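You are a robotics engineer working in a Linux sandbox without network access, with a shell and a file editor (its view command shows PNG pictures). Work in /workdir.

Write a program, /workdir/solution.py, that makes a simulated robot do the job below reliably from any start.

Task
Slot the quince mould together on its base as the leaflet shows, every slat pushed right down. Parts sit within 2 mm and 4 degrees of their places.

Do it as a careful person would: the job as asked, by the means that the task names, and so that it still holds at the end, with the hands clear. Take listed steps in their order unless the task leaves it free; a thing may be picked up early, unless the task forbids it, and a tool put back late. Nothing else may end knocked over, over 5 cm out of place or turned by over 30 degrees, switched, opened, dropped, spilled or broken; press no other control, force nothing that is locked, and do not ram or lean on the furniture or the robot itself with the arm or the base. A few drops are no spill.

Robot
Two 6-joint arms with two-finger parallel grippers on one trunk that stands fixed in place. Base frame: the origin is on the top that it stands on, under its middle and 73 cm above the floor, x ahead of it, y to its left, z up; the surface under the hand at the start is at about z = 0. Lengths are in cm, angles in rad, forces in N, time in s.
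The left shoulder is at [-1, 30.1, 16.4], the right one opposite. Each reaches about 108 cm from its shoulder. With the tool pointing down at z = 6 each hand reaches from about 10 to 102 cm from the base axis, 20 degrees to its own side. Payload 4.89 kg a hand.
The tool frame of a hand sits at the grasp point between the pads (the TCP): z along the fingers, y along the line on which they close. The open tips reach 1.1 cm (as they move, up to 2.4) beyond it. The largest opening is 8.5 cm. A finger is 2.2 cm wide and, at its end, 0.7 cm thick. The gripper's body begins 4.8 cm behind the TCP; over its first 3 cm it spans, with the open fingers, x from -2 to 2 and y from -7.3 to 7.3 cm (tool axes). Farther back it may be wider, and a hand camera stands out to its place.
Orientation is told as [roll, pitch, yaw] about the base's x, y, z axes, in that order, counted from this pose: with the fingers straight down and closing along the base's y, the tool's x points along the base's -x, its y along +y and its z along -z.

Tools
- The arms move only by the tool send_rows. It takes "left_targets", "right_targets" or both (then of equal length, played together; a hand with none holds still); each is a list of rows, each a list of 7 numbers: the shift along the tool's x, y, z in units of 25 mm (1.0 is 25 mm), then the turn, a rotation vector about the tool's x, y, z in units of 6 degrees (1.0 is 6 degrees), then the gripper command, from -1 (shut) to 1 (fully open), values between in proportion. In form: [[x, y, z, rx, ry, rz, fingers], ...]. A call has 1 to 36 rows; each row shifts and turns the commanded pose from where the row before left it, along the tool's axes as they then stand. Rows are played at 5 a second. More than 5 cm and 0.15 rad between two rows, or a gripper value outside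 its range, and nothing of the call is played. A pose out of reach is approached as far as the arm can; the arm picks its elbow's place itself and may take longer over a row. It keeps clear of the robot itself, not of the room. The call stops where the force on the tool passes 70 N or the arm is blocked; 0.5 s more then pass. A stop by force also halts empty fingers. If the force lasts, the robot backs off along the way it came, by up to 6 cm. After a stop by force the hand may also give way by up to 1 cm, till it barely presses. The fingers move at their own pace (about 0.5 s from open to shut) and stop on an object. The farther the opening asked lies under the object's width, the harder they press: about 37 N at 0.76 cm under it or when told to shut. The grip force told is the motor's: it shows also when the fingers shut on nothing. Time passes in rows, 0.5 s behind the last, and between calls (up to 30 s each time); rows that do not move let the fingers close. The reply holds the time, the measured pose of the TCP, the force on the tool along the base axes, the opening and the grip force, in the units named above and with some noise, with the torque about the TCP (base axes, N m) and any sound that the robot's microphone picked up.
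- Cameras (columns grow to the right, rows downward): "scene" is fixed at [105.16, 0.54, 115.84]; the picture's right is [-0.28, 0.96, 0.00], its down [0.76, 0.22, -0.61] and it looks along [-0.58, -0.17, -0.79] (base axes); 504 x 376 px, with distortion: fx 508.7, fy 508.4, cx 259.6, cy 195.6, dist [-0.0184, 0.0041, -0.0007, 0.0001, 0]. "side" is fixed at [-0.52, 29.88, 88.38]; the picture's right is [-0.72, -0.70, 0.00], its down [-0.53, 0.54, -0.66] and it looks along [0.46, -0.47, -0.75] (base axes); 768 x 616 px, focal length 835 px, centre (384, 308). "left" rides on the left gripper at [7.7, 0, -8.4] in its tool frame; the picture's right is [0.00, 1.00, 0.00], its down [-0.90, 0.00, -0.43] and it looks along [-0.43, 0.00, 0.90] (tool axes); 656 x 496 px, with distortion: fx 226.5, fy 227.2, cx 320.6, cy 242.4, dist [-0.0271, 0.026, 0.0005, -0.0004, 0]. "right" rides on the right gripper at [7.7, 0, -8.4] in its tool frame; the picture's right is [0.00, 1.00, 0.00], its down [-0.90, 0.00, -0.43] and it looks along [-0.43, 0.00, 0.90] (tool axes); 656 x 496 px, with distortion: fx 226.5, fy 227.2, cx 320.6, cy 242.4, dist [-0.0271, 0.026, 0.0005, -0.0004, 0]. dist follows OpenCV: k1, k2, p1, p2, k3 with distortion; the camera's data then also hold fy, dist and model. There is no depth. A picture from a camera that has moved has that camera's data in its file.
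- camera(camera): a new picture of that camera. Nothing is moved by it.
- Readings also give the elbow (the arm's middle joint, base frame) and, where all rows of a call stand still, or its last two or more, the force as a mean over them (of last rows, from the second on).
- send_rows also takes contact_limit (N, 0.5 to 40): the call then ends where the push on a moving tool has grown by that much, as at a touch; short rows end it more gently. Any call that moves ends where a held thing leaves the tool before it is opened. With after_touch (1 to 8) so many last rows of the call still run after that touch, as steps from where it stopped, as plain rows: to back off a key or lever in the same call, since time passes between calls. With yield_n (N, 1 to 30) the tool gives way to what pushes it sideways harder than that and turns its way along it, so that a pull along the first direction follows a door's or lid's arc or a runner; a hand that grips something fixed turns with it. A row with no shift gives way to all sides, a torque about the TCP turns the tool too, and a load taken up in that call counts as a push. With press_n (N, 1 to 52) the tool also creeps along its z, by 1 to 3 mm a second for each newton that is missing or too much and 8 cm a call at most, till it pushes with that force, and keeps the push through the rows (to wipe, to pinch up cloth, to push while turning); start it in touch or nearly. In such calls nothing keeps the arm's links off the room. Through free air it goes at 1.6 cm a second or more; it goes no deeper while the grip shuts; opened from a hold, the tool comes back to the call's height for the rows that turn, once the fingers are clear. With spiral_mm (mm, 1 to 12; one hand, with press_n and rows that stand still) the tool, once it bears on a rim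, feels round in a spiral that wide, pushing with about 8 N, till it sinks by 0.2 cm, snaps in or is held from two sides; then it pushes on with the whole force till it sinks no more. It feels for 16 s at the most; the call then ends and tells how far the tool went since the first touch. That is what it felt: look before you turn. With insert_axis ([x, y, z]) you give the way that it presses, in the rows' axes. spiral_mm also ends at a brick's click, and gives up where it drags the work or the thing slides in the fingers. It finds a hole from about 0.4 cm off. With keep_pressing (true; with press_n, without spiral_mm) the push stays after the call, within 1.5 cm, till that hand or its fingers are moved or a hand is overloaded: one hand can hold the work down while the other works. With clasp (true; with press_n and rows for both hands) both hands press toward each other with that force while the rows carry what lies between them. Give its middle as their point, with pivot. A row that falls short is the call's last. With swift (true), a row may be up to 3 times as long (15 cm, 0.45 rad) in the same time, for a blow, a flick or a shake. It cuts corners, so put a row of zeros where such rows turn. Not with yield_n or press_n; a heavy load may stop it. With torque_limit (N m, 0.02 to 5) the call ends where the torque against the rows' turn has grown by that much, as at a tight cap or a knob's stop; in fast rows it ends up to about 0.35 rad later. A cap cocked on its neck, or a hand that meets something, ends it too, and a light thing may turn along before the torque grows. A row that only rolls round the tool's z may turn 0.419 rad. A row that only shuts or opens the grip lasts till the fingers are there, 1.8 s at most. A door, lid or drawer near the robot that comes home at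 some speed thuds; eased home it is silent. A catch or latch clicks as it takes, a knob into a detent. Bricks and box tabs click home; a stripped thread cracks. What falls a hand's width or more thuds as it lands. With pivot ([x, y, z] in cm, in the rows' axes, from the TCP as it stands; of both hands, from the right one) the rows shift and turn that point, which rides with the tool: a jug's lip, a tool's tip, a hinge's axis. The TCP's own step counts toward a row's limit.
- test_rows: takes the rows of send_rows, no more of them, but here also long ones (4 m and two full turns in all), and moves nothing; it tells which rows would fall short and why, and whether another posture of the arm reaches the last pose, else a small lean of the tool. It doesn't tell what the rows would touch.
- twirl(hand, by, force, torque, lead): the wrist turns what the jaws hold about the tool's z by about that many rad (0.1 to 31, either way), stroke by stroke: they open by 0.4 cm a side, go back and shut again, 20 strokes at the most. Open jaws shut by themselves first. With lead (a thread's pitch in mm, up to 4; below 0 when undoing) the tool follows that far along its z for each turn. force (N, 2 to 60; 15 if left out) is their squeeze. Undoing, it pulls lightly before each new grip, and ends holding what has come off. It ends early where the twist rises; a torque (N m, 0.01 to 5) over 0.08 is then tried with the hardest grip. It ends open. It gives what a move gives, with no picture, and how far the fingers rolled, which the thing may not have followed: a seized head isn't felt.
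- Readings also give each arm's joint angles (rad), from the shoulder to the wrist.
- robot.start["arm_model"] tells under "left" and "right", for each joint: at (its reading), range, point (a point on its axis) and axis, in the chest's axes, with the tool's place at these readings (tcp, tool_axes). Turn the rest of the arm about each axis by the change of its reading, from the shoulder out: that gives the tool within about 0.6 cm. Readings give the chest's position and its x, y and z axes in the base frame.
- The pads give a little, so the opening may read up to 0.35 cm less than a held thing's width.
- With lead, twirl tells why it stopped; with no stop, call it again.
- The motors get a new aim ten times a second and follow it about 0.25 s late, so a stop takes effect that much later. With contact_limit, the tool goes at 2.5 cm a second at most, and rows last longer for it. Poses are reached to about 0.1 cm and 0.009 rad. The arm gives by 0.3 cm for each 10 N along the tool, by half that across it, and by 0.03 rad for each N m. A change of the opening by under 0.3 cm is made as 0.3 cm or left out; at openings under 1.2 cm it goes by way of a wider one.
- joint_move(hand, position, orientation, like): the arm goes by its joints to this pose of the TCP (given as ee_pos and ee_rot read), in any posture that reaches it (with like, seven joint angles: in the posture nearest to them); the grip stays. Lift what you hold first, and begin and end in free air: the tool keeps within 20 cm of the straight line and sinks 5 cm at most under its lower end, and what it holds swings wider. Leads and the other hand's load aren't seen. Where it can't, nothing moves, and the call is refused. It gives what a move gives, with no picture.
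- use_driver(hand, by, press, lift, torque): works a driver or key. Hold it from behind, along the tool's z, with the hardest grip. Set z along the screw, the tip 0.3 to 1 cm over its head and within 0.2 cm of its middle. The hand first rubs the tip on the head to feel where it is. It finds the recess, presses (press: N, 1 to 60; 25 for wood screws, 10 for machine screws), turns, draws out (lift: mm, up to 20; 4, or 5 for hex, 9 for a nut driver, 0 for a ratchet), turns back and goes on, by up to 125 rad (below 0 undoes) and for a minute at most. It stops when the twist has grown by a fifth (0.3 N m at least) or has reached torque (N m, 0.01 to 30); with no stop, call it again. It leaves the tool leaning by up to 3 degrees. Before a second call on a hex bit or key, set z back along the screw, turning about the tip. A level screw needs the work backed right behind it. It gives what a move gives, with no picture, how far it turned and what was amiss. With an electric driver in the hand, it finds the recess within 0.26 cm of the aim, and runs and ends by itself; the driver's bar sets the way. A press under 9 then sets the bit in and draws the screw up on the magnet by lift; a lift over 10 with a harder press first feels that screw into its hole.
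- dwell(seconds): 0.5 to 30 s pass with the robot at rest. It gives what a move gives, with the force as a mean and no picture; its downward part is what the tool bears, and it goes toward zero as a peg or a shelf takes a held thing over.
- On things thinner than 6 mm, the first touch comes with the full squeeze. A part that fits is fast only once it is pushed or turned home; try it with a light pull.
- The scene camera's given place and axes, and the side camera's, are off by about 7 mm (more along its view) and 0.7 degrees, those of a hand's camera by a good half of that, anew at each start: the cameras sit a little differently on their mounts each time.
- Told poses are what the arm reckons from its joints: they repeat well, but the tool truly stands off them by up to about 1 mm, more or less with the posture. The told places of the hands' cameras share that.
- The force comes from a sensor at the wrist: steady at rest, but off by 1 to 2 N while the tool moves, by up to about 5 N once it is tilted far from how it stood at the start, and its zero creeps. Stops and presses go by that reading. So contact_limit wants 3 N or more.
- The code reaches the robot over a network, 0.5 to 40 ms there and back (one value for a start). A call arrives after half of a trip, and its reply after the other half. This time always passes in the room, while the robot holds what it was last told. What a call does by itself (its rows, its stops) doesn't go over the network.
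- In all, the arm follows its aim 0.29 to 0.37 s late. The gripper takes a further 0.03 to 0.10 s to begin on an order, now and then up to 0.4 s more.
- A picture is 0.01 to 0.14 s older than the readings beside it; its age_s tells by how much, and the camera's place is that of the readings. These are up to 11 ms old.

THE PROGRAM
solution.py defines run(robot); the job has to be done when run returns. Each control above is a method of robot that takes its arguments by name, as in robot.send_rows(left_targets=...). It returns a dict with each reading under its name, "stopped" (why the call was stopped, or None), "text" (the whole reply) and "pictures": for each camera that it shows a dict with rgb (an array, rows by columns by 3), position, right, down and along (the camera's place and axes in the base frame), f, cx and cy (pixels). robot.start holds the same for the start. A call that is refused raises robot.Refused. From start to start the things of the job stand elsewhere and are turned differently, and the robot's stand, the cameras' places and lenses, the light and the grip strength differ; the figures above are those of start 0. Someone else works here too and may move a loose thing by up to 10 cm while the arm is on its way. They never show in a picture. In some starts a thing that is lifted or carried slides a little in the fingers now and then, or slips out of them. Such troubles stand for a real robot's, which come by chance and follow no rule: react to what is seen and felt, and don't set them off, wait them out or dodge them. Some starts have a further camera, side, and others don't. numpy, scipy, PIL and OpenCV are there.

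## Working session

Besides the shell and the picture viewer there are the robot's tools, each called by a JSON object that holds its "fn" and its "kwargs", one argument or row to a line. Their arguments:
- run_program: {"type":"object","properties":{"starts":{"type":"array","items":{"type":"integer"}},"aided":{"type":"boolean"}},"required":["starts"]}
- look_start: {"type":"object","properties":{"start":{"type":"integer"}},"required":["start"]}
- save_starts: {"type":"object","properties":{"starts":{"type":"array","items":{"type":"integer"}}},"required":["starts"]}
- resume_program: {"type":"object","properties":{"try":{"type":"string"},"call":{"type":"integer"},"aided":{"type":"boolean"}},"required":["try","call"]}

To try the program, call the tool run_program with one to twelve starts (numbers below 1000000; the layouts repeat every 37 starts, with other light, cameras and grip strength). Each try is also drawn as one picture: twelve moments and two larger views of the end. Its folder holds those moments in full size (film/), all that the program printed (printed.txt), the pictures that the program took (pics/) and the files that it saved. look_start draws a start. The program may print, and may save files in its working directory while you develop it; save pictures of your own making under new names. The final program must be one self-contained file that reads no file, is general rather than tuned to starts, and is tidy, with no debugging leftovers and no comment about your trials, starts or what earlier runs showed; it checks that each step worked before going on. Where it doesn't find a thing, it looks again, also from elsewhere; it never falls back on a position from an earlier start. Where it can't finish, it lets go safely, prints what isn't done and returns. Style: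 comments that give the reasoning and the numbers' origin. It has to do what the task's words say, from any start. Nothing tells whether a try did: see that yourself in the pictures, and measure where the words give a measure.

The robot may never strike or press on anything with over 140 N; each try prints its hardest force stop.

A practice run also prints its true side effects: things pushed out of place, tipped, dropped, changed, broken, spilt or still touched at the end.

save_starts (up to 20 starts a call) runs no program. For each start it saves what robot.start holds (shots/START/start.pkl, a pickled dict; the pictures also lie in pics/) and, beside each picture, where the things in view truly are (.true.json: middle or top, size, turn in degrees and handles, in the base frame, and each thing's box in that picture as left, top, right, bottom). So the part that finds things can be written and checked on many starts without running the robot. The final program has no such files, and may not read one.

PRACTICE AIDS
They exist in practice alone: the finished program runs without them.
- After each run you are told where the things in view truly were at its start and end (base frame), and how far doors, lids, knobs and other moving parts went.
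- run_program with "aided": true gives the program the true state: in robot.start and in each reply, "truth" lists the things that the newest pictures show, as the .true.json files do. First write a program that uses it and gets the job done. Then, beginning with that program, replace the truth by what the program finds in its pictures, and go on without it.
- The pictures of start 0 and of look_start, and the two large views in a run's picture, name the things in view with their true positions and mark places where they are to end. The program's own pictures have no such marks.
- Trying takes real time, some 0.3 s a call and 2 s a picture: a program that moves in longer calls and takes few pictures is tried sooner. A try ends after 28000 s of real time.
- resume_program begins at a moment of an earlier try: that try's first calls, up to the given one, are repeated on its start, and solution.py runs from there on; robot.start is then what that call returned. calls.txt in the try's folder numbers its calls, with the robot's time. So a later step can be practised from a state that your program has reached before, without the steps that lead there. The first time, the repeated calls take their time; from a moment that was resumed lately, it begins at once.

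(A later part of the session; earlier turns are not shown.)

```bash
cd /workdir && cat src/e_task.py | sed -n 1,330p
```

```text
# ------------------------------------------------------------------ the job
class Job:
    """The steps of the job. Only one arm is over the boards at a time, but for when a part changes hands."""

    def __init__(self, robot):
        self.left, self.right = self.arms = Arm(robot, "left"), Arm(robot, "right")
        self.scene = Scene()
        self.base = self.scene.base
        self.inspected = True  # nothing has happened to the mould since it was last looked over
        self.setbacks = 0
        self.chance = np.random.default_rng(0)

    def other(self, arm):
        return self.right if arm is self.left else self.left

    def free_arms(self, y):
        """The arms that hold nothing, the one on this side first. The base lies near y = -10."""
        return [arm for arm in self.arms[::1 if y > -10 else -1] if arm.held is None]

    def obstacles(self, without=None):
        table = box((-50, 150), (-100, 100), (-10, 0))
        return self.scene.boxes(without) + [table, self.left.foot, self.right.foot]

    def look(self, arm):
        """A picture, with a check on the held part. Light changes its score by up to 30 %; a slide halves it."""
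        view = arm.look()
        part = arm.held
        if part is not None:
            score, part.grasp = InHand(view, part).near(view.hand @ part.grasp)
            part.sure &= score > 0.7 * part.score
            log(" grasp", view.no, fmt(part.grasp), round(score, 2), "w", arm.read("grip_width"))  # DBG
            view.boxes.append(part.box(view.hand @ part.grasp))
        return view

    # -------------------------------------------------------------- finding the boards
    def survey(self, arm, board):
        """Look for the board from high up, from several places.

        The search begins where the board was last seen, or else before the robot for the base and on the
        arm's own side for a holder. The hand stays between the arms' feet and the leaflet.
        """
        x, y = (30, 0) if board is self.base else (30, 22 * arm.sign)
        if board.pose is not None:
            x, y = board.pose[:2, 3]
        for dx, dy, yaw in ((0, 0, 0), (-5, 10, 0.5), (-5, -10, -0.5), (4, 20, 0), (4, -20, 0), (-9, 0, 0)):
            goal = at(np.clip(x, 28, 34) + dx, y + dy * arm.sign, SURVEY_Z, yaw * arm.sign)
            if arm.reaches(arm.route(goal, SURVEY_Z)):
                arm.travel(goal, SURVEY_Z)
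                if self.scene.spot([self.look(arm)], board, search=True) is not None:
                    return
        raise Setback(f"the {board.name} was not found")

    def calibrate(self, arm):
        """Find how the hand's camera truly sits, from four views of the base that have to agree.

        The camera's error turns with the hand and the base does not, so the views are turned widely.
        """
        self.other(arm).park()
        self.survey(arm, self.base)
        seen = []
        for yaw, dy in ((-1.3, 0), (0, 5), (0, -5), (1.3, 0)):
            arm.travel(at(*self.base.pose[:2, 3], CARRY_Z, yaw) @ at(3, dy))
            view = arm.look()
            T = self.scene.spot([view], self.base, search=True)
            if T is None:
                raise Setback("the base was lost from sight")
            T = fit([view], self.scene.board_model(self.base), T, [1, 1, 1, 0.1, 0.1, 0.1], (1.5, 1.5)).pose
            seen.append((view, inv(view.camera) @ T))

        def miss(x):
            # x is the camera's error (six numbers), then the base's shift and turn. Each term is taken over what
            # it may be off: 0.2 mm and 1.5 mrad for a view, 4 mm and 10 mrad for the mount, 0.2 mm for the height.
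            to_base, error = inv(self.base.pose @ at(*x[6:])), pose(x[:3], x[3:6])
            each = [twist(to_base @ view.told @ error @ T) / np.repeat([0.02, 0.0015], 3) for view, T in seen]
            return np.r_[np.concatenate(each), x[:3] / 0.4, x[3:6] / 0.01, x[8] / 0.02]

        found = least_squares(miss, np.zeros(10), x_scale="jac")
        log("calib", arm.side, found.x, np.abs(found.fun).max())  # DBG
        if np.abs(found.fun).max() > 5:
            raise Setback("the views of the base disagree")
        arm.eye_error = pose(found.x[:3], found.x[3:6])
        self.base.pose = levelled(self.base.pose @ at(*found.x[6:]), BASE_TOP)
        self.scene.spot_leaflet([view for view, _ in seen])

    # -------------------------------------------------------------- taking a part from its holder
    def choose_hold(self, part):
        """An arm and a grasp that reach the part. Close to an arm's foot, the hand has to lean outward."""
        T = facing(part.holder.pose @ part.slot)
        for arm in self.free_arms(part.holder.pose[1, 3]):
            self.other(arm).park()
            for lean in (0, 0.15, 0.3):
                grasp = pitched(-lean) @ part.hold
                if arm.reaches(arm.route(T @ inv(grasp), CARRY_Z)):
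                    return arm, grasp
        raise Setback(f"no arm reaches the {part.name}")

    def take(self, part):
        """Take a part from its slot, with a look just before going down and another before closing."""
        holder = part.holder
        arm, grasp = self.choose_hold(part)

        def slot():
            return facing(holder.pose @ part.slot)

        # From 5 up the tips are clear of all parts. Opened by 2, the fingers go between the neighbours.
        above = at(z=5) @ slot() @ inv(grasp)
        arm.travel(above, opening=part.thickness + 2)
        if self.scene.spot([arm.look()], holder) is None:
            self.survey(arm, holder)
            raise Setback(f"the {holder.name} has moved")
        goal = slot() @ inv(grasp)
        if norm(goal[:2, 3] - above[:2, 3]) > 1:
            raise Setback(f"the {holder.name} has moved")
        arm.go(at(z=3.5) @ goal)
        arm.go(goal, step=0.25, contact_limit=6)

        view = arm.look()
        self.scene.spot([view], holder)
        found = self.scene.stands_at([view], part, slot())
        log(" part", view.no, fmt(inv(slot()) @ found.pose), round(found.share, 2), found.count)  # DBG
        if found.share < 0.3:
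            part.lose(slot())
            raise Setback(f"the {part.name} is not in its slot")
        # Closing stands the part upright in the middle of the fingers.
        grasp = inv(view.hand) @ slot()
        grasp[1, 3] = 0
        self.close_on(arm, part, Hold(grasp, part.thickness, 0, True, 0))
        view = arm.look(free=False)
        part.score, part.grasp = InHand(view, part).near(view.hand @ grasp)
        log(" grasp", view.no, fmt(part.grasp), round(part.score, 2), "w", arm.read("grip_width"))  # DBG
        part.sure = True
        arm.go(at(z=1.6) @ arm.aim, step=0.4)  # slowly out of the slot, which is 1.0 deep

    def close_on(self, arm, part, hold):
        """The pads give a little, so the opening may read up to 0.35 less than the width between them."""
        before = arm.opening
        if not -0.35 < arm.set_fingers(0) - hold.width < 0.25:
            log("  missed", arm.read("grip_width"), hold.width)  # DBG
            arm.set_fingers(before)
            if part.where != "hand":
                part.lose(arm.aim)
            raise Setback(f"the fingers missed the {part.name}")
        arm.held, part.where = part, "hand"
        part.grasp, part.width, part.ready = hold.grasp, hold.width, hold.ready
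        part.sure, part.misses = False, 0

    # -------------------------------------------------------------- setting a part in
    def feel_grasp(self, arm, part, seat):
        """Find out how a part that may have slid sits in the fingers.

        The hand's camera sees it edge on, and tells its depth and slope badly. So it is pressed on something
        flat, where 2 N turn it level: a rail on the base between its groove and the flowers, a slat aslant
        across the rails, where it meets no notch. The picture then has to tell only its place along its length.
        """
        if part.is_rail:
            flat = seat @ at(0, 1.3, GROOVE_DEPTH)
        else:
            flat = aslant(at(*self.base.pose[:2, 3], seat[2, 3] + part.height, yaw_of(seat)), 0.5)
        goal = flat @ inv(part.grasp)
        arm.travel(at(z=4) @ goal)
        if arm.move(at(z=-1.5) @ goal, step=0.3, contact_limit=9):
            raise Setback(f"the {part.name} met nothing below it")
        view = arm.look(free=False)
        hand = InHand(view, part)  # DBG
        level = levelled(view.hand @ part.grasp, flat[2, 3])
        log("FEEL", part.name, view.no, "was", fmt(part.grasp), "level", fmt(inv(view.hand) @ level), arm.read("wrist_force"))  # DBG
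        part.score, part.grasp = InHand(view, part).along(level)
        hand.along(level); log("  felt", fmt(part.grasp), round(part.score, 2), [(float(round(G[0, 3], 2)), float(round(s, 2))) for s, G in hand.all])  # DBG
        part.sure = True

    @staticmethod
    def missed(part, how):
        """The setback of a part that did not go in. Its grasp is felt anew before the next try."""
        part.sure, part.misses = False, part.misses + 1
        return Setback(f"the {part.name} {how}")

    def line_up(self, arm, part, offset, point, tolerance):
        """Bring the held part to offset from its seat, and this point of it to within tolerance.

        Each picture shows both the part and the base, so the camera's own error drops out. The arm
        lands at random within 0.5 mm of its aim, so it backs off and lands anew till it is close enough.
        """
        for yaw in (0, np.pi):
            first = facing(self.base.pose @ part.place, yaw)
            if arm.reaches(arm.route(first @ inv(part.grasp), CARRY_Z)):
                break
        else:
            raise Setback(f"the {arm.side} arm does not reach the place of the {part.name}")

        def seat():
            return facing(self.base.pose @ part.place, yaw_of(first))

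        def approach(goal):
            arm.travel(at(z=max(3, CARRY_Z - goal[2, 3])) @ goal)

        approach(seat() @ offset @ inv(part.grasp))
        for _ in range(14):
            view = self.look(arm)
            seen = self.scene.spot([view], self.base)
            if seen is None:
                self.survey(arm, self.base)
                raise Setback("the base has moved")
            if not part.sure:
                self.feel_grasp(arm, part, seat())
                approach(seat() @ offset @ inv(part.grasp))
                continue
            # The base's height is taken as seen, since the arm's own may be off by 1 mm.
            target = at(z=np.clip(seen[2, 3] - BASE_TOP, -0.1, 0.1)) @ seat() @ offset
            goal = target @ inv(part.grasp)
            error = apply(inv(target) @ view.hand @ part.grasp, point) - point
            turn = twist(inv(goal) @ view.hand)[3:]
            log(" err", error, turn)  # DBG
            if np.abs(turn).max() < 0.007:  # The wrist does no better, so it is left as it is.
                if (np.abs(error) < tolerance).all():
                    return
                goal[:3, :3] = arm.aim[:3, :3]
                goal[:3, 3] = view.hand[:3, 3] - target[:3, :3] @ error
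            if norm(error[:2]) > 1.5:
                approach(goal)
            else:
                arm.go(at(0.4, 0.4, 0.8) @ goal, goal, rest=1)
        raise Setback(f"the {part.name} could not be lined up")

    @staticmethod
    def height_over_seat(arm, part):
        return (arm.measured() @ part.grasp)[2, 3] - BASE_TOP - MOULD_HEIGHT

    def set_rail(self, arm, part):
        """Put a rail into its groove, which has 1.2 mm of play and no lead-in.

        So the rail's near corner goes in first and slides to the groove's end. The rest follows like a blade
        of scissors, guided by the groove's sides. The slope holds the far end 1.0 higher than that corner.
        """
        slope, inset = 0.045, 0.3
        corner = pose((-part.length / 2, 0, -part.height))
        hover = corner @ pose((inset, DITHER[part.misses], GROOVE_DEPTH + 0.4), (0, -slope, 0)) @ inv(corner)
        self.line_up(arm, part, hover, corner[:3, 3], (0.1, 0.025, 0.1))
        free = arm.force()
        along = (arm.aim @ part.grasp)[:3, 0] * (1, 1, 0)

        def load():
            found = arm.force() - free
            log("  load", found, round(found @ along, 1))  # DBG
            return found

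        # The corner goes 0.4 deep. A rail's end gives 1 mm for each 1.4 N, so one that lies on the rim shows well.
        arm.go(at(z=-0.8) @ arm.aim, step=0.2)
        if load()[2] > 1.8:
            raise self.missed(part, "met the groove's rim")
        for shift in (inset + 2 * PLAY, 0.15, 0.15, 0.15):
            arm.go(pose(-shift * along) @ arm.aim, step=0.2)
            if load() @ along > 1.2:
                break
        pivot = part.grasp @ corner
        arm.go(at(z=-0.05) @ arm.aim @ pivot @ pitched(slope) @ inv(pivot), step=0.12)
        if load()[2] > 2.5:
            raise self.missed(part, "met the groove's rim with its far end")
        arm.move(pose(PLAY * along - (0, 0, GROOVE_DEPTH)) @ arm.aim, step=0.15, contact_limit=7)
        log("  down", round(self.height_over_seat(arm, part), 2))  # DBG
        if self.height_over_seat(arm, part) > GROOVE_DEPTH / 2:
            raise self.missed(part, "did not go down")
        # Easing off by PLAY only takes the push out of the arm, so the rail stays at the groove's near end.
        self.scene.shift_rail(part, -PLAY * np.sign(along @ self.base.pose[:3, 0]))

    def set_slat(self, arm, part):
        """Lower a slat from 0.9 over the rails. The notches' bevels take up 2 mm.

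        Once past the bevels it may bind, as it is held off its middle. It is pushed home after it is let go.
        """
        self.line_up(arm, part, at(z=part.height + 0.9), np.array([0, 0, -part.height]), (0.08, 0.06, 0.2))
        arm.move(at(z=-part.height - 1.3) @ arm.aim, step=0.3, contact_limit=9)
        log("  down", round(self.height_over_seat(arm, part), 2))  # DBG
        if self.height_over_seat(arm, part) > MOULD_HEIGHT - NOTCH_DEPTH - BEVEL / 2:
            self.inspected = False
            raise self.missed(part, "did not enter the notches")

    @staticmethod
    def let_go(arm, part):
        """Leave a part in the mould. The fingers open no more than its cells allow."""
        arm.held, part.where, part.lean = None, "base", np.eye(4)
        arm.set_fingers(part.thickness + 1.2)
        arm.go(at(z=BASE_TOP + MOULD_HEIGHT + TIP + 2.5 - arm.aim[2, 3]) @ arm.aim, step=1.5, rest=1)

    def push_home(self, arm, part):
        """Press a part's middle with the shut fingertips, harder if need be. True if it is then flush.

        The tips are set aslant, so that both bear on the part and the seam between them does not lie along it.
        """
        top = aslant(facing(self.base.pose @ part.place, yaw_of(arm.aim)), np.pi / 4) @ at(z=TIP)
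        arm.travel(at(z=2.5) @ top, 0, opening=0)
        for force in (12, 30):
            # The arm gives 1 cm for 33 N. When stopped it eases off, so a flush part reads about 0.1 proud.
            arm.move(at(z=-0.2 - force / 33) @ top, step=0.1, contact_limit=force)
            proud = arm.measured()[2, 3] - top[2, 3]
            log("  pushed", force, round(proud, 2), arm.read("wrist_force"))  # DBG
            if proud < 0.2:
                break
        arm.go(at(z=2.5) @ top, step=1.5, rest=1)
        return -0.15 < proud < 0.25

    def seated(self, views, part, tolerance=SEATED):
        """Whether the pictures show the part upright in its place, both ends down."""
        seat = self.base.pose @ part.place
        found = self.scene.stands_at(views, part, seat)
        log("SEATED?", part.name, [v.no for v in views], np.abs(apply(inv(seat) @ found.pose, [0, 0, 0])), round(found.share, 2), found.count)  # DBG
        return found.share > 0.4 and part.within(found.pose, seat, tolerance)

    def set_in(self, arm, part):
        """Put the held part in its place, and check it there: a rail by sight, a slat by touch."""
        self.other(arm).park()
        (self.set_rail if part.is_rail else self.set_slat)(arm, part)
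        self.let_go(arm, part)
        view = arm.look()
        self.scene.spot([view], self.base)
        if not (self.seated([view], part) if part.is_rail else self.push_home(arm, part)):
            part.lose(self.base.pose @ part.place)
            raise Setback(f"the {part.name} is not in its place")

    # -------------------------------------------------------------- after a fall
    def views_round(self, centre):
        """A free arm, and its pictures of a spot from six sides, with the fingers opened out of the way."""
        for arm in self.free_arms(centre[1]):
            self.other(arm).park()
            views = []
            for dx, dy, yaw in ((-7, -10, 0), (6, -5, 1.4), (-3, -3, 0.7), (-3, 3, -0.7), (6, 5, -1.4), (-7, 10, 0)):
                for back in (0, 5, -5):
                    goal = at(centre[0] + dx - back, centre[1] + dy, SEARCH_Z, yaw) @ at(-MOUNT[0, 3])
                    free = clearance(goal[None], whole_hand(MAX_OPENING), self.obstacles())[0] > 1
```

```bash
cd /workdir && cat src/e_task.py | sed -n 330,620p
```

```text
                    free = clearance(goal[None], whole_hand(MAX_OPENING), self.obstacles())[0] > 1
                    if free and arm.reaches(arm.route(goal, SEARCH_Z)):
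                        arm.travel(goal, SEARCH_Z, opening=MAX_OPENING)
                        views.append(arm.look())
                        break
            if len(views) >= 4:
                return arm, views
        return None, []

    def find(self, part):
        """Look for a loose part where it was lost, then round the boards and farther out.

        A part in plain sight scores about 0.1, and stray edges score up to 0.04. A dark part that is half
        hidden scores no better than these, so such a pose is taken only if no place has a better one.
        """
        scene = self.scene
        centres = [part.near] + [b.pose[:2, 3] + (dx, 0) for dx in (0, -12) for b in (part.holder, self.base)]
        centres += [scene.rail_holder.pose[:2, 3] + (0, 16), scene.slat_holder.pose[:2, 3] - (0, 16)]
        best, best_score, part.seen = None, 0.02, None
        for _ in range(len(centres) + 2):
            if not centres:
                break
            centre = centres.pop(0)
            _, views = self.views_round(centre)
            if not views:
                continue
            state(self, part, views)  # DBG
            scene.review(views)
            homes = self.base.pose @ part.place, part.holder.pose @ part.slot
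            T, score = Search(scene, views, part).best([home @ at(z=z) for home in homes for z in (0, 0.5)])
            log("FOUND", part.name, [v.no for v in views], fmt(T @ at(z=-part.height / 2)), round(score, 3))  # DBG
            if score > best_score:
                best, best_score = T, score
                if norm(T[:2, 3] - centre) > 11:  # Outside the ring of views it is seen too roughly to grasp.
                    centres.insert(0, T[:2, 3])
                    continue
            if best_score > 0.045:
                break
        if best is None:
            raise Trouble(f"the {part.name} was not found")
        part.seen, part.near = best, best[:2, 3]
        return best

    def by_cost(self, options, cost):
        """The cheapest first. A little chance in the order keeps a failed way from being tried for ever."""
        return sorted(options, key=lambda option: cost(option) + self.chance.uniform(0, 0.1 * self.setbacks))

    def pick_up(self, part, T):
        """Take the part as it lies at T. False if there is no room for the fingers."""
        def cost(option):
            # A hand on the part's edges reaches the meeting unturned if the top edge points to the other arm.
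            arm, hold, Q, _ = option
            hand = Q @ inv(hold.grasp)
            return hold.cost + 0.7 * (hold.roll == arm.sign) + 0.15 * abs(yaw_of(hand)) - 0.005 * arm.sign * hand[1, 3]

        arms = self.free_arms(0)
        options = [(arm, *way) for way in free_holds(part, T, self.obstacles(without=part)) for arm in arms
                   if way[0].ready or len(arms) == 2]
        for arm, hold, Q, opening in self.by_cost(options, cost)[:40]:
            self.other(arm).park()
            goal = Q @ inv(hold.grasp)
            if arm.reaches(arm.route(goal @ at(z=4), SEARCH_Z) + [goal]):
                log("PICK", arm.side, "roll", hold.roll, fmt(inv(hold.grasp)), "at", fmt(goal), opening, round(cost((arm, hold, Q, 0)), 2))  # DBG
                arm.travel(goal @ at(z=4), SEARCH_Z, opening=opening)
                arm.look()
                arm.go(goal @ at(z=3), goal, step=0.2, contact_limit=6)
                self.close_on(arm, part, hold)
                arm.go(goal @ at(z=3), step=0.4)
                return True
        return False

    def make_room(self, part, T):
        """Slide the part clear of its neighbours, but not in a way that has failed to move it from here."""
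        def cost(way):
            return way.cost + 4 * sum(norm(place - T[:3, 3]) < 1.5 and on_top == way.on_top and ahead @ way.shift > 2
                                      for place, on_top, ahead in part.slid)

        for way in self.by_cost(slides(part, T, self.obstacles(without=part)), cost)[:60]:
            end = pose(way.shift) @ way.hand
            for arm in self.free_arms(end[1, 3]):
                self.other(arm).park()
                if arm.reaches(arm.route(way.hand, SEARCH_Z) + [end, levelled(end, SEARCH_Z)]):
                    log("SLIDE", arm.side, way.on_top, fmt(way.hand), way.shift, round(cost(way), 1))  # DBG
                    part.slid.append((T[:3, 3], way.on_top, way.shift / norm(way.shift)))
                    part.lose(pose(self.slide(arm, way)) @ T)
                    return
        raise Trouble(f"the {part.name} lies where no hand can get at it")

    @staticmethod
    def slide(arm, way):
        """Slide a part in steps of 1.5, and tell how far the hand went.

        A part slides at under 1 N, and 4 N on top of it add 2. With 1 N more it has jammed, and a
        board would soon be pushed along.
        """
        steps, ahead = int(norm(way.shift) / 1.5) + 1, way.shift / norm(way.shift)
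        arm.travel(at(z=3) @ way.hand, SEARCH_Z, opening=0)
        arm.look()
        free = arm.force()
        if arm.move(at(z=-1.0 * way.on_top) @ way.hand, step=0.2, contact_limit=4) == way.on_top:
            raise Setback("a loose part does not lie as it seemed to")
        how, most = ({"press_n": 4}, 4) if way.on_top else ({"contact_limit": 6}, 2)
        for _ in range(steps):
            done = arm.move(pose(way.shift / steps) @ arm.aim, step=0.3, rest=3, **how)
            log("  sliding", done, arm.read("wrist_force") - free)  # DBG
            if not done or (free - arm.read("wrist_force")) @ ahead > most:
                break
        arm.aim = arm.measured()
        gone = (arm.aim - way.hand)[:3, 3]
        arm.go(pose((0, 0, 0.5) - 0.5 * ahead) @ arm.aim, pose((0, 0, 5) - 0.5 * ahead) @ arm.aim, step=1)
        return gone

    def retrieve(self, part):
        """Find a loose part, and leave it, push it home, pick it up or make room for that, as it lies."""
        T, seat = self.find(part), self.base.pose @ part.place
        if part.within(T, seat, SEATED):
            part.where = "base"
            return
        if part is not self.scene.todo()[0] and part.within(T, part.holder.pose @ part.slot, LEANING):
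            part.where = "holder"
            return
        self.inspected = False
        locked = part.is_rail and self.scene.rails_locked()
        if locked or (not part.is_rail and part.within(T, seat, PROUD)):
            arm = self.free_arms(T[1, 3])[0]
            self.other(arm).park()
            if self.push_home(arm, part):
                part.where = "base"
                return
        if locked:
            raise Trouble(f"the {part.name} does not go down")
        if self.pick_up(part, T):
            return
        busy = [arm for arm in self.arms if arm.held is not None]
        if busy:  # It takes both hands to turn a part upright.
            self.put_down(busy[0])
            self.pick_up(part, T)
        else:
            self.make_room(part, T)

    def hand_over(self, giver, part):
        """Pass the part to the other hand, which takes it a quarter turn nearer to upright."""
        taker = self.other(giver)
        taker.park()
        for _, T, hold, Q in self.by_cost(meetings(part, giver.sign), lambda way: way[0])[:20]:
            # The part is turned only once it is high above the base, clear of the leaflet.
            offer, goal = T @ inv(part.grasp), Q @ inv(hold.grasp)
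            above = pose(offer[:3, 3] - giver.aim[:3, 3]) @ giver.aim
            way = giver.route(above, SEARCH_Z) + [offer]
            if not giver.reaches(way):
                continue
            giver.go(*way, rest=1)
            if not taker.reaches(taker.route(goal @ at(z=9), 0) + [goal]):
                continue
            log("MEET", giver.side, fmt(offer), "taker roll", hold.roll, fmt(inv(hold.grasp)), fmt(goal))  # DBG
            taker.travel(goal @ at(z=9), 0, opening=hold.width + 3)
            giver.look()
            giver.go(offer)
            taker.look()
            taker.go(goal, step=0.3, contact_limit=6)
            self.close_on(taker, part, hold)
            giver.held = None
            giver.set_fingers(giver.read("grip_width") + 2)
            giver.go(giver.aim @ at(z=9), step=1.5)
            giver.park()
            return
        raise Trouble(f"the {part.name} could not be passed to the other hand")

    def straighten(self, arm, rail):
        """Stand a rail that leans in its groove upright, by closing the fingers on it. True if it then is."""
        goal = facing(self.base.pose @ rail.place) @ inv(rail.hold)
        arm.travel(at(z=5) @ goal, opening=rail.thickness + 3)
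        arm.look()
        arm.go(at(z=3.5) @ goal)
        arm.go(goal, step=0.25, contact_limit=6)
        arm.set_fingers(0)
        log("STRAIGHTEN", rail.name, arm.read("grip_width"), arm.read("wrist_force"))  # DBG
        self.let_go(arm, rail)
        return self.seated([arm.look()], rail)

    def inspect(self):
        """Look the mould over: at the end, and after anything that may have knocked a rail aslant."""
        placed = [part for part, _ in self.scene.standing_on(self.base)]
        if placed:
            arm, views = self.views_round(self.base.pose[:2, 3])
            if not views or self.scene.spot(views, self.base, search=True) is None:
                raise Setback("the base was lost from sight")
            for part in [part for part in placed if not self.seated(views, part)]:
                leans = part.is_rail and not self.scene.rails_locked() and self.seated(views, part, LEANING)
                if not (leans and self.straighten(arm, part)):
                    part.lose(self.base.pose @ part.place)
        self.inspected = True

    def put_down(self, arm):
        """Lower a held part till it touches, let go of it and draw back.

        It goes back into its slot if it is held upright, else to where it was found.
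        """
        part = arm.held
        self.other(arm).park()
        if part is not None:
            if part.ready:
                goal = facing(part.holder.pose @ part.slot) @ inv(part.grasp)
            else:
                goal = facing(levelled(part.seen, TIP)) @ at(-part.grasp[0, 3])
            arm.travel(at(z=SEARCH_Z - goal[2, 3]) @ goal)
            arm.look()
            arm.move(at(z=-0.2) @ goal, step=0.3, contact_limit=5)
            arm.held = None
            part.lose(arm.aim)
            part.seen = arm.aim @ part.grasp
            arm.set_fingers(part.width + 1.5)
            arm.move(arm.aim @ at(z=6), step=1)
        arm.park()

    # -------------------------------------------------------------- the whole job
    def step(self):
        """Do the next thing that is due. False once all is done."""
        for arm, holder in ((self.right, self.scene.slat_holder), (self.left, self.scene.rail_holder)):
            if arm.eye_error is None:
                self.calibrate(arm)
            if holder.pose is None:
                self.survey(arm, holder)
        todo = self.scene.todo()
        loose = [part for part in todo if part.where == "loose"]
        holding = {arm.held: arm for arm in self.arms if arm.held is not None}
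        # The leaflet leaves the order of the rails free; a slat waits till all before it are in.
        due = [part for part in todo if part in holding and (part is todo[0] or part.is_rail)]
        if any(not part.ready for part in holding):
            part, arm = holding.popitem()
            self.hand_over(arm, part)
        elif loose and len(holding) < 2:
            self.retrieve(loose[-1])  # The last to have been handled lies on top.
        elif not self.inspected and len(holding) < 2:
            self.inspect()
        elif not todo:
            for arm in self.arms:
                arm.park()
            return False
        elif due and due[0].misses < len(DITHER):
            self.set_in(holding[due[0]], due[0])
            self.inspected &= len(todo) > 1
        elif due or len(holding) == 2:  # to take it anew, or to free a hand
            self.put_down(holding[(due or list(holding))[0]])
        else:
            self.take(todo[0])
        return True

    def back_out(self):
        """Draw the hands back along their fingers, an empty one first in case it is round a held part.

        Far over on the other side, the other arm may be in the way of that. Then the hand moves toward its own.
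        """
        for arm in sorted(self.arms, key=lambda arm: arm.held is not None):
            if not arm.parked:
                with suppress(Setback):
                    if not arm.move(arm.aim @ at(z=6), step=1):
                        arm.move(at(y=5 * arm.sign) @ arm.aim, step=0.4, contact_limit=4)

    def run(self):
        """The job takes 16 steps if all goes well, and a fall adds about five."""
        for arm in self.arms:
            with suppress(Setback):  # A hand may start over the leaflet, so it leaves well above that.
                arm.travel(arm.rest, SURVEY_Z + 8, opening=0)
        for _ in range(80):
            try:
                if not self.step():
                    return
            except Setback as setback:
                log("SETBACK", repr(setback))  # DBG
                self.setbacks += 1
                self.back_out()
                if self.setbacks > 20:
                    raise
        raise Trouble("too many tries")


def run(robot):
    job = Job(robot)
    try:
        job.run()
    except (Trouble, Setback, robot.Refused) as trouble:
        for arm in job.arms:
            with suppress(Setback, robot.Refused):
                job.put_down(arm)
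        missing = ", ".join(part.name for part in job.scene.todo())
        print(f"Not done: {trouble}.", f"Not in place: {missing}." if missing else "The mould is unchecked.")
    finally:  # DBG
        dump()  # DBG
```

```bash
cd /workdir && cat src/b_scene.py src/d_arm.py src/z_debug.py; cat tmp/p2.py; cat build.py
```

```text
# ------------------------------------------------------------------ what is known of the table
class Scene:
    """The boards and parts, and where the pictures last showed them."""

    def __init__(self):
        self.base = Board("base", (13.0, 8.5), BASE_TOP)
        self.rail_holder = Board("rail holder", (12.7, 7.2), HOLDER_TOP)
        self.slat_holder = Board("slat holder", (8.7, 9.6), HOLDER_TOP)
        self.boards = [self.base, self.rail_holder, self.slat_holder]
        # In the leaflet's order: the rails, the two thin slats, the two end slats.
        # The holders have the thick parts in their outer slots, as the mould will.
        self.rails = [Part(name, True, RAIL_PLACES[k][1], self.rail_holder, k - 1,
                           at(0, RAIL_PLACES[k][0], MOULD_HEIGHT))
                      for name, k in (("middle rail", 1), ("first side rail", 0), ("second side rail", 2))]
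        self.slats = [Part(name, False, SLAT_PLACES[k][1], self.slat_holder, 1.5 - k,
                           at(SLAT_PLACES[k][0], 0, MOULD_HEIGHT, np.pi / 2))
                      for name, k in (("first thin slat", 1), ("second thin slat", 2),
                                      ("first end slat", 0), ("second end slat", 3))]
        self.parts = self.rails + self.slats
        self.leaflet = []  # a box round it, once it has been seen

    def standing_on(self, board):
        """The parts that stand in the board, with their poses in its frame."""
        if board is self.base:
            return [(p, p.place) for p in self.parts if p.where == "base"]
        return [(p, p.slot) for p in self.parts if p.where == "holder" and p.holder is board]

    def grooves(self, board):
        """The rim of each groove or slot in the board, with the part that goes there."""
        if board is self.base:
            homes = [(p, p.place) for p in self.rails]
        else:
            homes = [(p, p.slot) for p in self.parts if p.holder is board]
        return {p: rectangle(T[1, 3], p.length / 2 + PLAY, p.thickness / 2 + PLAY, DARKER, inward=True)
                for p, T in homes}

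    def todo(self):
        return [part for part in self.parts if part.where != "base"]

    def rails_locked(self):
        """Once a slat is in, no rail can be lifted out."""
        return any(slat.where == "base" for slat in self.slats)

    def shift_rail(self, rail, x):
        """A rail sits at x along its groove. The slats' places follow the mean of the three rails."""
        for slat in self.slats:
            slat.place[0, 3] += (x - rail.place[0, 3]) / len(self.rails)
        rail.place[0, 3] = x

    def poses(self, without=None):
        """The parts on the table whose poses are known, with these."""
        poses = [(p, board.pose @ T @ p.lean) for board in self.boards if board.pose is not None
                 for p, T in self.standing_on(board)]
        poses += [(p, p.seen) for p in self.parts if p.where == "loose" and p.seen is not None]
        return [(p, T) for p, T in poses if p is not without]

    def boxes(self, without=None):
        """All that is known to stand on the table."""
        boards = [board.box() for board in self.boards if board.pose is not None]
        return self.leaflet + boards + [p.box(T) for p, T in self.poses(without)]

    def edges(self, view, without=None):
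        """Points, close together, on all edges of known things that this view may show."""
        edges = [moved(p.outline()[0], T) for p, T in self.poses(without)]
        for board in self.boards:
            if board.pose is not None:
                rim = rectangle(0, *board.half, RIM)
                marks = [rim, moved(rim, at(z=-board.top)), *self.grooves(board).values()]
                edges.append(moved(np.vstack(marks + [flowers()] * (board is self.base)), board.pose))
        edges = np.vstack(edges)
        edges = edges[view.sees(edges[:, :3], self.boxes(without), margin=0)]
        return np.vstack([edges + np.c_[s * edges[:, 3:6], np.zeros((len(edges), 7))] for s in (-0.15, 0, 0.15)])

    def spot_leaflet(self, views):
        """The leaflet faces the robot and leans back by 0.35 rad. Its foot is the nearest paper beyond the base."""
        paper = []
        for view in views:
            grid, redness, seen = view.plan(0)
            patches = seen & (np.abs(redness - 0.13) < 0.05)
            # Where wood blurs into the cloth it has paper's colour too, but only in thin lines.
            paper.append(grid[cv2.erode(patches.astype(np.uint8), np.ones((9, 3))) > 0])
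        paper = np.vstack(paper)
        paper = paper[(paper[:, 0] > self.base.pose[0, 3] + 6) & (np.abs(paper[:, 1] - self.base.pose[1, 3]) < 35)]
        if len(paper) > 200:
            foot = np.percentile(paper[:, 0], 1)
            right, left = np.percentile(paper[paper[:, 0] < foot + 2, 1], (1, 99))
            # The erosion has taken 1.2 off the foot.
            middle = at(foot - 1.2, (left + right) / 2) @ pitched(0.35) @ at(10, 0, 13)
            self.leaflet = [(middle, np.array([10, (left - right) / 2 + 3, 16]))]
            log("leaflet", foot, right, left)  # DBG

    def board_model(self, board):
        """The edges by which a board is known: its rim, its empty grooves, and a holder's parts.

        The base's flowers count too, until slats stand round them and put them in the shade.
        """
        standing = self.standing_on(board)
        marks = [rectangle(0, *board.half, RIM)]
        marks += [rim for p, rim in self.grooves(board).items() if p not in dict(standing)]
        if board is self.base and all(p.is_rail for p, _ in standing):
            marks.append(flowers())
        held = [] if board is self.base else standing

        def model(view, T):
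            edges = np.vstack(marks + [moved(p.top_edges(apply(inv(T @ Q), view.eye)), Q) for p, Q in held])
            return edges[view.sees(apply(T, edges[:, :3]), [p.box(T @ Q) for p, Q in standing])]
        return model

    def spot(self, views, board, search=False):
        """The board's pose in these views, or None. It is looked for where it was, with search also elsewhere."""
        model, view = self.board_model(board), views[0]
        # Boards lie flat, but an uncalibrated camera makes them seem a little off the table.
        spread = [1, 1, 0.1, 0.004, 0.004, 0.1] if view.calibrated else [1, 1, 0.4, 0.015, 0.015, 0.1]

        def fits():
            if board.pose is not None:
                yield fit(views, model, board.pose, spread, (3, 2, 1.5, 1.5))
                yield fit(views, model, board.pose, spread, (10, 6, 3, 1.5, 1.5))
            if search:
                starts = [facing(T, 0 if board.pose is None else yaw_of(board.pose))
                          for T in view.wood_blocks(board.half, board.top)]
                starts = [levelled(fit(views, model, T, spread, (12, 8, 5)).pose, board.top) for T in starts]
                yield from sorted((fit(views, model, T, spread) for T in starts), key=lambda f: -f.share)

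        # A wrong fit can match half the edges in one view, but not in several at once.
        # A holder's dark parts show fewer of their edges than the base does.
        best = Fit(None, 0.45 if len(views) > 1 else 0.62 if board is self.base else 0.55, 0)
        for found in fits():
            log(" spot", view.no, board.name, fmt(found.pose), round(found.share, 2), found.count)  # DBG
            if found.share > best.share and found.count > 80:
                best = found
            if best.share > 0.85:
                break
        if best.pose is not None:
            board.pose = levelled(best.pose, board.top)
        return best.pose

    def stands_at(self, views, part, T):
        """Fit of a part that should stand at T. In its groove it may lean by 0.18 rad, and a little more if knocked."""
        foot, others = at(z=-part.height), self.boxes(without=part)

        def model(view, Q):
            edges = part.top_edges(apply(inv(Q), view.eye))
            return edges[view.sees(apply(Q, edges[:, :3]), others, margin=0)]

        fits = [fit(views, model, T @ foot @ rolled(lean) @ inv(foot), [0.1, 0.15, 0.2, 0, 0.02, 0.01], (4, 2, 1.5))
                for lean in (0, -0.06, 0.06, -0.12, 0.12, -0.18, 0.18, -0.24, 0.24)]
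        # A leaning pose has to fit clearly better than the upright one.
        return max(fits, key=lambda f: f.share + 0.15 * (f is fits[0]))

    def review(self, views):
        """After a fall: note anew how the boards lie, and how the parts that stand in them lean."""
        self.spot_leaflet(views)
        for board in self.boards:
            self.spot(views, board)
            for part, T in self.standing_on(board):
                found = self.stands_at(views, part, board.pose @ T)
                part.lean = inv(board.pose @ T) @ found.pose if found.share > 0.4 else np.eye(4)


class InHand:
    """A held part in a picture of that hand's camera, which looks along its top and between the fingers."""

    def __init__(self, view, part):
        self.view, self.part = view, part
        end, side = part.length / 2, part.thickness / 2
        self.beyond = np.vstack([edge((s * (end + 0.2), y, 0), (s * (end + 1.2), y, 0), (0, y / side, 0), ANY)
                                 for s in (-1, 1) for y in (-side, side)])

    def in_sight(self, T, edges):
        """The edges that are not between the pads or behind the gripper's body, whose rim is at x = -2, z = 5.3."""
        points, to_hand = apply(T, edges[:, :3]), inv(self.view.hand)
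        (x, _, z), eye = apply(to_hand, points).T, apply(to_hand, self.view.eye)
        clear = (z - eye[2]) * (-2 - eye[0]) < (x - eye[0]) * (5.3 - eye[2])
        return edges[self.view.frames(points) & clear & (np.abs(x) > 1.5)]

    def model(self, view, T):
        return self.in_sight(T, self.part.top_edges(apply(inv(T), view.eye)))

    def score(self, T, blur):
        """How well the picture bears the pose out, 0 to 1: half by the long edges, half by those across them.

        An end that is out of sight counts as plain wood. At a true end, unlike at a shadow, the long edges stop.
        """
        edges = self.model(self.view, T)
        across = np.abs(edges[:, 4]) > 0.5
        found = self.view.support(moved(edges, T), blur) - PLAIN
        nearness = norm(apply(T, edges[:, :3]) - self.view.eye, axis=1) ** -2
        long = np.average(found[~across], weights=nearness[~across])
        both_ends = 2 * self.part.thickness // 0.12  # so many points of top_edges
        cross = found[across].sum() / max(across.sum(), both_ends)
        going_on = self.view.support(moved(self.in_sight(T, self.beyond), T), blur) - PLAIN
        return PLAIN + (long + cross - going_on.clip(0).sum() / len(self.beyond)) / 2

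    def near(self, T):
        """The score and the grasp of the best fit within about 1 mm of T."""
        T = fit([self.view], self.model, T, (0.1, 0.05, 0.05, 0, 0.005, 0.005), (3, 1.5, 1.5)).pose
        return self.score(T, SHARP), inv(self.view.hand) @ T

    def along(self, T):
        """The same for a part whose place along its length may be up to 3 cm off T. A step is about a pixel."""
        shifts = np.arange(-3, 3, 0.03)
        rough = np.array([self.score(T @ at(x), WIDE) for x in shifts])
        found = []
        for _ in range(4):
            x = shifts[rough.argmax()]
            rough[np.abs(shifts - x) < 0.15] = 0
            found.append(self.near(T @ at(x)))
        self.all = found  # DBG
        return max(found, key=lambda option: option[0])


# ------------------------------------------------------------------ the arms
class Arm:
    """One arm. Rows add to the commanded pose, so that pose is tracked here as aim."""

    def __init__(self, robot, side):
        self.robot, self.side = robot, side
        self.sign = 1 if side == "left" else -1
        self.reply = robot.start
        self.opening = MAX_OPENING
        self.bias = np.zeros(3)  # from the TCP as the readings tell it to the TCP as the pictures tell it
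        self.eye_error = None
        self.aim = self.measured()
        self.held = None
        x, y = robot.start["arm_model"][side]["point"][0][:2]
        self.foot = box((x - 8, x + 8), (y - 8, y + 8), (0, 24))  # the arm's stand and shoulder
        # Stretched out sideways, the upper arm stands upright and out of the other hand's way.
        # The way there leads round the leaflet, through the gate.
        self.rest = at(52, 52 * self.sign, SURVEY_Z)
        self.gate = at(32, 46 * self.sign, SURVEY_Z)

    @property
    def parked(self):
        return norm(self.aim[:3, 3] - self.rest[:3, 3]) < 2

    def read(self, name):
        return np.array(self.reply[f"{self.side}_{name}"], float)

    def measured(self):
        T = np.eye(4)
        T[:3, :3] = Rotation.from_euler("xyz", self.read("ee_rot")).as_matrix()
        T[:3, 3] = self.read("ee_pos") + self.bias
        return T

    def rows(self, goals, step, turn):
        """Rows of at most that step and turn through the goals, in the robot's units of 2.5 cm and 6 degrees."""
        rows = []
        for start, goal in zip([self.aim, *goals], goals):
            shift, spin = goal[:3, 3] - start[:3, 3], twist(inv(start) @ goal)[3:]
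            n = max(1, int(np.ceil(max(norm(shift) / step, norm(spin) / turn))))
            for k in range(n):
                R = start[:3, :3] @ Rotation.from_rotvec(spin * k / n).as_matrix()
                rows.append([*FLIP @ R.T @ shift / n / 2.5, *FLIP @ spin / n / np.radians(6)])
        return rows

    def targets(self, rows):
        return {f"{self.side}_targets": [[*map(float, row), 2 * self.opening / MAX_OPENING - 1] for row in rows]}

    def reaches(self, goals):
        """Whether the arm can go through the goals. Nothing moves."""
        try:
            text = self.robot.test_rows(**self.targets(self.rows(goals, 10, 0.4)))["text"]
        except self.robot.Refused:
            return False
        if "short" in text: log("  no reach", self.side, fmt(goals[-1]), text[text.find("(row"):][:70])  # DBG
        return "short" not in text

    def move(self, *goals, opening=None, step=4.0, rest=0, **limits):
        """Go through the goals in straight lines, then stand for rest rows. False if it didn't get there.

        A row may be 5 cm and 0.15 rad at the most, and a call may have 36 of them.
        """
        if opening is not None:
            self.opening = min(opening, MAX_OPENING)
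        rows = self.rows(goals, step, 0.13) + [np.zeros(6)] * rest
        self.aim = goals[-1].copy() if goals else self.aim
        for k in range(0, len(rows), 36):
            self.reply = self.robot.send_rows(**self.targets(rows[k:k + 36]), **limits)
            note(self)  # DBG
            if self.reply["stopped"] or "out of reach" in self.reply["text"]:
                self.aim = self.measured()
                self.check_hold()
                return False
        self.check_hold()
        return True

    def check_hold(self):
        """Shut fingers read zero; on the thinnest part they read 0.6, less up to 0.35 that the pads give."""
        if self.held is not None and self.read("grip_width") < 0.25:
            part, self.held = self.held, None
            part.lose(self.aim)
            raise Setback(f"the {part.name} slipped out of the fingers")

    def go(self, *goals, **how):
        """A move that is not meant to touch anything."""
        if not self.move(*goals, **how):
            raise Setback(f"the {self.side} arm was held up")

    def route(self, goal, z):
        """Up to height z, across, and down to the goal. The wrist can't turn through the far side."""
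        def over(T):
            return at(z=max(0.0, z - T[2, 3])) @ T

        start = self.gate if self.parked else over(self.aim)
        stops = [start, over(goal), goal]
        if abs(yaw_of(goal) - yaw_of(start)) > 3:
            stops.insert(1, at(*(start[:3, 3] + stops[1][:3, 3]) / 2, (yaw_of(goal) + yaw_of(start)) / 2))
        return [T for T, before in zip(stops, [self.aim, *stops]) if T is goal or not np.allclose(T, before)]

    def travel(self, goal, z=CARRY_Z, **how):
        """Go by that route. A last row at rest lets the arm settle for a picture."""
        self.go(*self.route(goal, z), rest=1, **how)

    def park(self):
        if not self.parked:
            self.go(*self.route(self.gate, CARRY_Z + 6), self.rest)

    def set_fingers(self, opening):
        """The opening that the fingers come to. They take about three rows."""
        self.move(opening=opening, rest=3)
        return float(self.read("grip_width"))

    def force(self):
        """The force on the hand as a mean at rest, where it is good to 0.5 N."""
        self.move(rest=3)
        return self.read("wrist_force")

    def look(self, free=True):
        """A picture from the hand's camera; free tells that the hand presses on nothing.

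        The picture's told pose is finer than the tool's. So it also trims the aim, which drifts over long
        moves: wholly where it is off by more than the arm's scatter, and by a quarter within that.
        """
        reply = self.robot.camera(camera=self.side)
        truth(self, reply)  # DBG
        view = View(reply["pictures"][self.side], self.eye_error, float(self.read("grip_width")))
        view.no = shot(self, reply["pictures"][self.side])  # DBG
        self.bias += 0.5 * (view.hand[:3, 3] - self.measured()[:3, 3])
        if free:
            error = twist(inv(self.aim) @ view.hand)
            error -= 0.75 * np.clip(error, -SCATTER, SCATTER)
            self.aim = self.aim @ pose(error[:3], error[3:])
        return view

import pickle, random
np.set_printoptions(precision=3, suppress=True, linewidth=200)
SHOTS = []
LOG = []
STATES = []
def log(*a): LOG.append(" ".join(str(x) for x in a))
def fmt(T):
    return "(%.2f %.2f %.2f | %.1f %.1f %.1f)" % (*T[:3, 3], *np.degrees(Rotation.from_matrix(T[:3, :3]).as_euler("xyz")))
def shot(arm, picture):
    p = {k: v for k, v in picture.items() if k != "rgb"}
    p["png"] = cv2.imencode(".png", picture["rgb"])[1]
    SHOTS.append((arm.side, p, arm.eye_error, float(arm.read("grip_width")), arm.reply["clock"]))
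    return len(SHOTS) - 1
def state(job, part, views):
    sc = job.scene
    STATES.append(dict(boards=[b.pose for b in sc.boards], where=[p.where for p in sc.parts], seen=[p.seen for p in sc.parts], lean=[p.lean for p in sc.parts], shot=views[0].no, n=len(views), part=sc.parts.index(part)))
def dump():
    pickle.dump(SHOTS, open("shots.pkl", "wb")); pickle.dump(STATES, open("states.pkl", "wb")); open("log.txt", "w").write("\n".join(LOG) + "\n")
def note(arm):
    for k, v in arm.reply.items():
        if k not in ("truth", "pictures", "text", "stopped", "clock") and not k.startswith(("left_", "right_", "chest", "stopped", "head")) and "joints allow" not in k:
            log("NOTE", arm.reply["clock"], k[:60], str(v)[:110])
    if arm.reply["stopped"] and "as was asked" not in arm.reply["stopped"]: log("STOP", arm.reply["clock"], arm.reply["stopped"][:110])
def truth(arm, reply):
    if "truth" in reply:
        t = reply["truth"]; t = t["things"] if isinstance(t, dict) else t
        log("T", len(SHOTS), arm.reply["clock"], "hand", fmt(arm.measured()), [(q["name"], q["centre"], q.get("yaw"), q.get("tilt")) for q in t if "spinner" not in q["name"]])

# practice only: MOVES(rng) gives the numbers of the steps before which a board seems to have moved (my belief is shifted)
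MOVES = None
_step = Job.step
def step(self):
    if MOVES is not None:
        if not hasattr(self, "n"):
            self.n = 0; self.rng = random.Random(str(self.left.robot.start["left_ee_pos"]) + SEED); self.plan = MOVES(self.rng)
        if self.n in self.plan and self.left.eye_error is not None:
            todo = [p for p in self.scene.parts if p.where != "base"]
            board = self.base if not todo or todo[0].where == "hand" else todo[0].holder
            a, d = self.rng.uniform(0, 7), self.rng.uniform(1, 10)
            board.pose = at(d * np.cos(a), d * np.sin(a)) @ board.pose @ at(yaw=self.rng.uniform(-0.3, 0.3))
            log("DELIBERATE MOVE", board.name, round(d, 1), round(a, 1))
        self.n += 1
    return _step(self)
Job.step = step

# deliberate drops, for practice only: DROPS(rng) gives the numbers of the carries on which the fingers open
DROPS = None
ROWS = (4, 11)
_run = run
def run(robot):
    if DROPS is None: return _run(robot)
    rng = random.Random(str(robot.start["left_ee_pos"]) + str(robot.start["right_ee_pos"]) + SEED)
    plan = DROPS(rng); count = [0]; armed = [False]
    real = robot.send_rows
    class R:
        def __getattr__(self, k): return getattr(robot, k)
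        def send_rows(self, **kw):
            key = [k for k in kw if k.endswith("_targets")][0]; rows = kw[key]
            if not armed[0]: return real(**kw)
            armed[0] = False
            n = min(rng.randint(*ROWS), len(rows) + 1)
            log("DELIBERATE DROP at row", n, "of", len(rows))
            if n > len(rows): rows = rows + [[0] * 6 + [-1]] * 3; n += 2
            real(**{key: rows[:n - 1] + [r[:6] + [-0.55] for r in (rows + [[0] * 7] * 3)[n - 1:n + 2]]})
            r = dict(real(**{key: [[0] * 6 + [-1]] * 2})); r["stopped"] = "deliberate"
            return r
    travel = Arm.travel
    def hooked(self, goal, z=CARRY_Z, **how):
        import sys
        if self.held is not None and sys._getframe(1).f_code.co_name == "approach" and self.held not in carried:
            carried.append(self.held)
            armed[0] = len(carried) - 1 in plan
        return travel(self, goal, z, **how)
    carried = []
    Arm.travel = hooked
    _run(R())
# plan pushes on the recorded states in which a drag was made
import sys,glob,types,pickle,re,time,numpy as np
np.set_printoptions(precision=1,suppress=True,linewidth=200)
s=''.join(open(f).read() for f in sorted(glob.glob('/workdir/src/[a-z]_*.py'))); D=types.ModuleType('m'); exec(compile(s,'src','exec'),D.__dict__)
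globals().update({k:v for k,v in D.__dict__.items() if not k.startswith('__')})
for run in sys.argv[1:]:
    L=[l for l in open(f'/workdir/runs/{run}/log.txt') if re.match('FOUND|DRAG|PICK|SLIDE',l)]; j=-1; n=0
    S=pickle.load(open(f'/workdir/runs/{run}/states.pkl','rb'))
    for l,nx in zip(L,L[1:]+['DRAG']):
        j+=l.startswith('FOUND')
        if not(l.startswith('FOUND') and nx.startswith(('DRAG','SLIDE'))): continue
        n+=1
        if n>4: break
        st=S[j]; sc=Scene()
        for b,T in zip(sc.boards,st['boards']): b.pose=T
        for p,w in zip(sc.parts,st['where']): p.where=w
        part=sc.parts[st['part']]; v=[float(x) for x in re.findall(r'-?\d+\.\d+',l[l.index('('):])]
        T=np.eye(4); T[:3,:3]=Rotation.from_euler('xyz',v[3:6],degrees=True).as_matrix(); T[:3,3]=v[:3]; T=T@at(z=part.height/2)
        sc.leaflet=[(at(45.5,-10)@pitched(0.35)@at(10,0,13),np.array([10,23,16]))]
        obs=sc.boxes(without=part)+[box((-50,150),(-100,100),(-10,0)),box((-9,7),(22,38),(0,24)),box((-9,7),(-38,-22),(0,24))]
        t=time.time(); W=sorted(slides(part,T,obs),key=lambda w:w[0])
        print(run,j,part.name,np.array(v[:6]),'holds',[(round(h.cost,1),fmt(Q@inv(h.grasp))) for h,Q,_ in sorted(free_holds(part,T,obs),key=lambda f:f[0].cost)[:1]],'ways',len(W),'%.0fs'%(time.time()-t))
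        for c,h,o,sh in W[:1]+[w for w in W if w[3]@W[0][3]<0.5*norm(w[3])*norm(W[0][3])][:1]: print("     %.1f"%c,o,fmt(h),sh[:2])
import sys,glob,re
final=len(sys.argv)>1 and sys.argv[1]=='final'
s=''.join(open(f).read() for f in sorted(glob.glob('/workdir/src/[a-z]_*.py')) if not(final and 'z_debug' in f))
if final: s=''.join(l for l in s.splitlines(True) if not l.rstrip().endswith('# DBG'))
else: open('/workdir/tmp/devsol.py','w').write(s)
if len(sys.argv)>1 and sys.argv[1]=='drop': s+='\nDROPS = lambda rng: %s\nSEED = %r\n'%(sys.argv[2],sys.argv[3] if len(sys.argv)>3 else '')
if len(sys.argv)>4 and sys.argv[1]=='drop': s+='ROWS = %s\n'%sys.argv[4]
if len(sys.argv)>1 and sys.argv[1]=='move': s+='\nMOVES = lambda rng: %s\nSEED = %r\n'%(sys.argv[2],sys.argv[3] if len(sys.argv)>3 else '')
compile(s,'solution.py','exec'); open('/workdir/solution.py','w').write(s)
```

```bash
cd /workdir && python3 tmp/p2.py 036_start74 036_start75 036_start77 036_start76 036_start79 2>&1 | head -70
```

```text
036_start74 1 first thin slat [  33.51  -24.68    0.21   91.8     0.7  -179.9 ] holds [] ways 12 5s
     5.4 True (33.51 -24.67 3.21 | 0.0 0.0 -89.9) [-11.7   -0.02]
     7.7 False (24.21 -24.70 2.60 | 0.0 0.0 0.1) [3.7   0.006]
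036_start74 2 first thin slat [ 27.16 -24.61   0.11 -91.2    0.1   -0.5 ] holds [] ways 50 7s
     2.0 False (17.86 -24.53 2.60 | 0.0 0.0 -0.5) [ 3.7   -0.032]
     2.3 False (36.26 -24.69 2.60 | 0.0 0.0 89.5) [-3.7    0.032]
036_start74 3 first thin slat [ 26.85 -24.57   0.13  91.2   -0.1  179.6 ] holds [] ways 52 7s
     1.2 False (17.55 -24.51 2.60 | 0.0 0.0 -0.4) [ 3.7   -0.026]
     1.5 False (35.95 -24.63 2.60 | 0.0 0.0 89.6) [-3.7    0.026]
036_start74 4 first thin slat [ 28.95 -24.56   0.1  -90.3    0.4    0.2 ] holds [] ways 28 6s
     5.6 True (28.95 -24.56 3.10 | 0.0 0.0 -89.8) [-3.7   -0.013]
     7.5 False (19.65 -24.59 2.60 | 0.0 0.0 0.2) [6.2   0.022]
036_start75 2 first thin slat [  32.86  -29.49    3.68   37.2     0.1  -168.8 ] holds [] ways 66 7s
     2.6 False (42.14 -28.47 4.40 | 0.0 0.0 11.2) [-8.534 -1.69 ]
     3.5 True (32.59 -28.16 8.17 | 0.0 0.0 11.2) [ 0.719 -3.63 ]
036_start75 3 first thin slat [ 25.31 -32.42   2.03 -89.    -0.6   11.5 ] holds [(np.float64(3.0), '(23.58 -32.81 4.00 | 1.0 16.6 11.8)')] ways 76 7s
     5.2 False (34.42 -30.57 4.40 | 0.0 0.0 11.5) [-6.076 -1.236]
     5.3 False (22.98 -29.02 4.40 | 0.0 0.0 11.5) [ 0.738 -3.626]
036_start75 4 first thin slat [  22.42  -33.01    1.6    89.1    11.1  -168.4 ] holds [(np.float64(8.5), '(20.51 -33.42 2.42 | 0.9 6.1 11.9)')] ways 56 3s
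     6.3 False (31.43 -31.16 4.40 | 0.0 0.0 11.6) [-6.073 -1.247]
     10.9 False (21.54 -28.70 2.60 | 0.0 0.0 11.6) [ 0.744 -3.624]
036_start75 5 first thin slat [  20.14  -33.46    1.36   88.2     8.9  -168.4 ] holds [(np.float64(4.2), '(22.91 -32.93 3.00 | -1.8 -8.3 -167.9)')] ways 32 2s
     6.2 False (29.25 -31.59 4.40 | 0.0 0.0 11.6) [-3.624 -0.744]
     7.3 False (19.26 -29.15 2.60 | 0.0 0.0 11.6) [ 0.744 -3.624]
036_start77 0 first thin slat [  36.94  -25.72    1.55 -133.4     0.2     3.5 ] holds [] ways 21 5s
     9.1 True (36.93 -25.51 4.47 | 0.0 0.0 3.5) [-11.678  -0.714]
     11.2 False (27.66 -26.29 4.40 | 0.0 0.0 3.5) [2.994 0.183]
036_start77 1 first thin slat [  29.    -25.95    1.44 -130.8     0.2     3.3 ] holds [(np.float64(6.5), '(25.55 -28.56 3.53 | 49.2 0.2 3.3)')] ways 105 8s
     1.2 False (19.72 -26.49 2.60 | 0.0 0.0 3.3) [3.694 0.213]
     7.2 False (38.28 -25.41 4.40 | 0.0 0.0 3.3) [-6.19  -0.357]
036_start77 2 first thin slat [  29.54  -26.15    1.42 -129.6    -0.1     3.1 ] holds [] ways 94 9s
     1.2 False (20.25 -26.65 2.60 | 0.0 0.0 3.1) [3.695 0.2  ]
     1.4 False (38.83 -25.65 4.40 | 0.0 0.0 3.1) [-3.695 -0.2  ]
036_start77 3 first thin slat [  26.41  -25.13    1.01 -117.7     0.      3.2 ] holds [] ways 41 5s
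     2.9 False (35.44 -25.43 4.40 | 0.0 0.0 -86.8) [-3.694 -0.207]
     11.0 False (26.64 -29.32 2.60 | 0.0 0.0 3.2) [-0.167  2.995]
```

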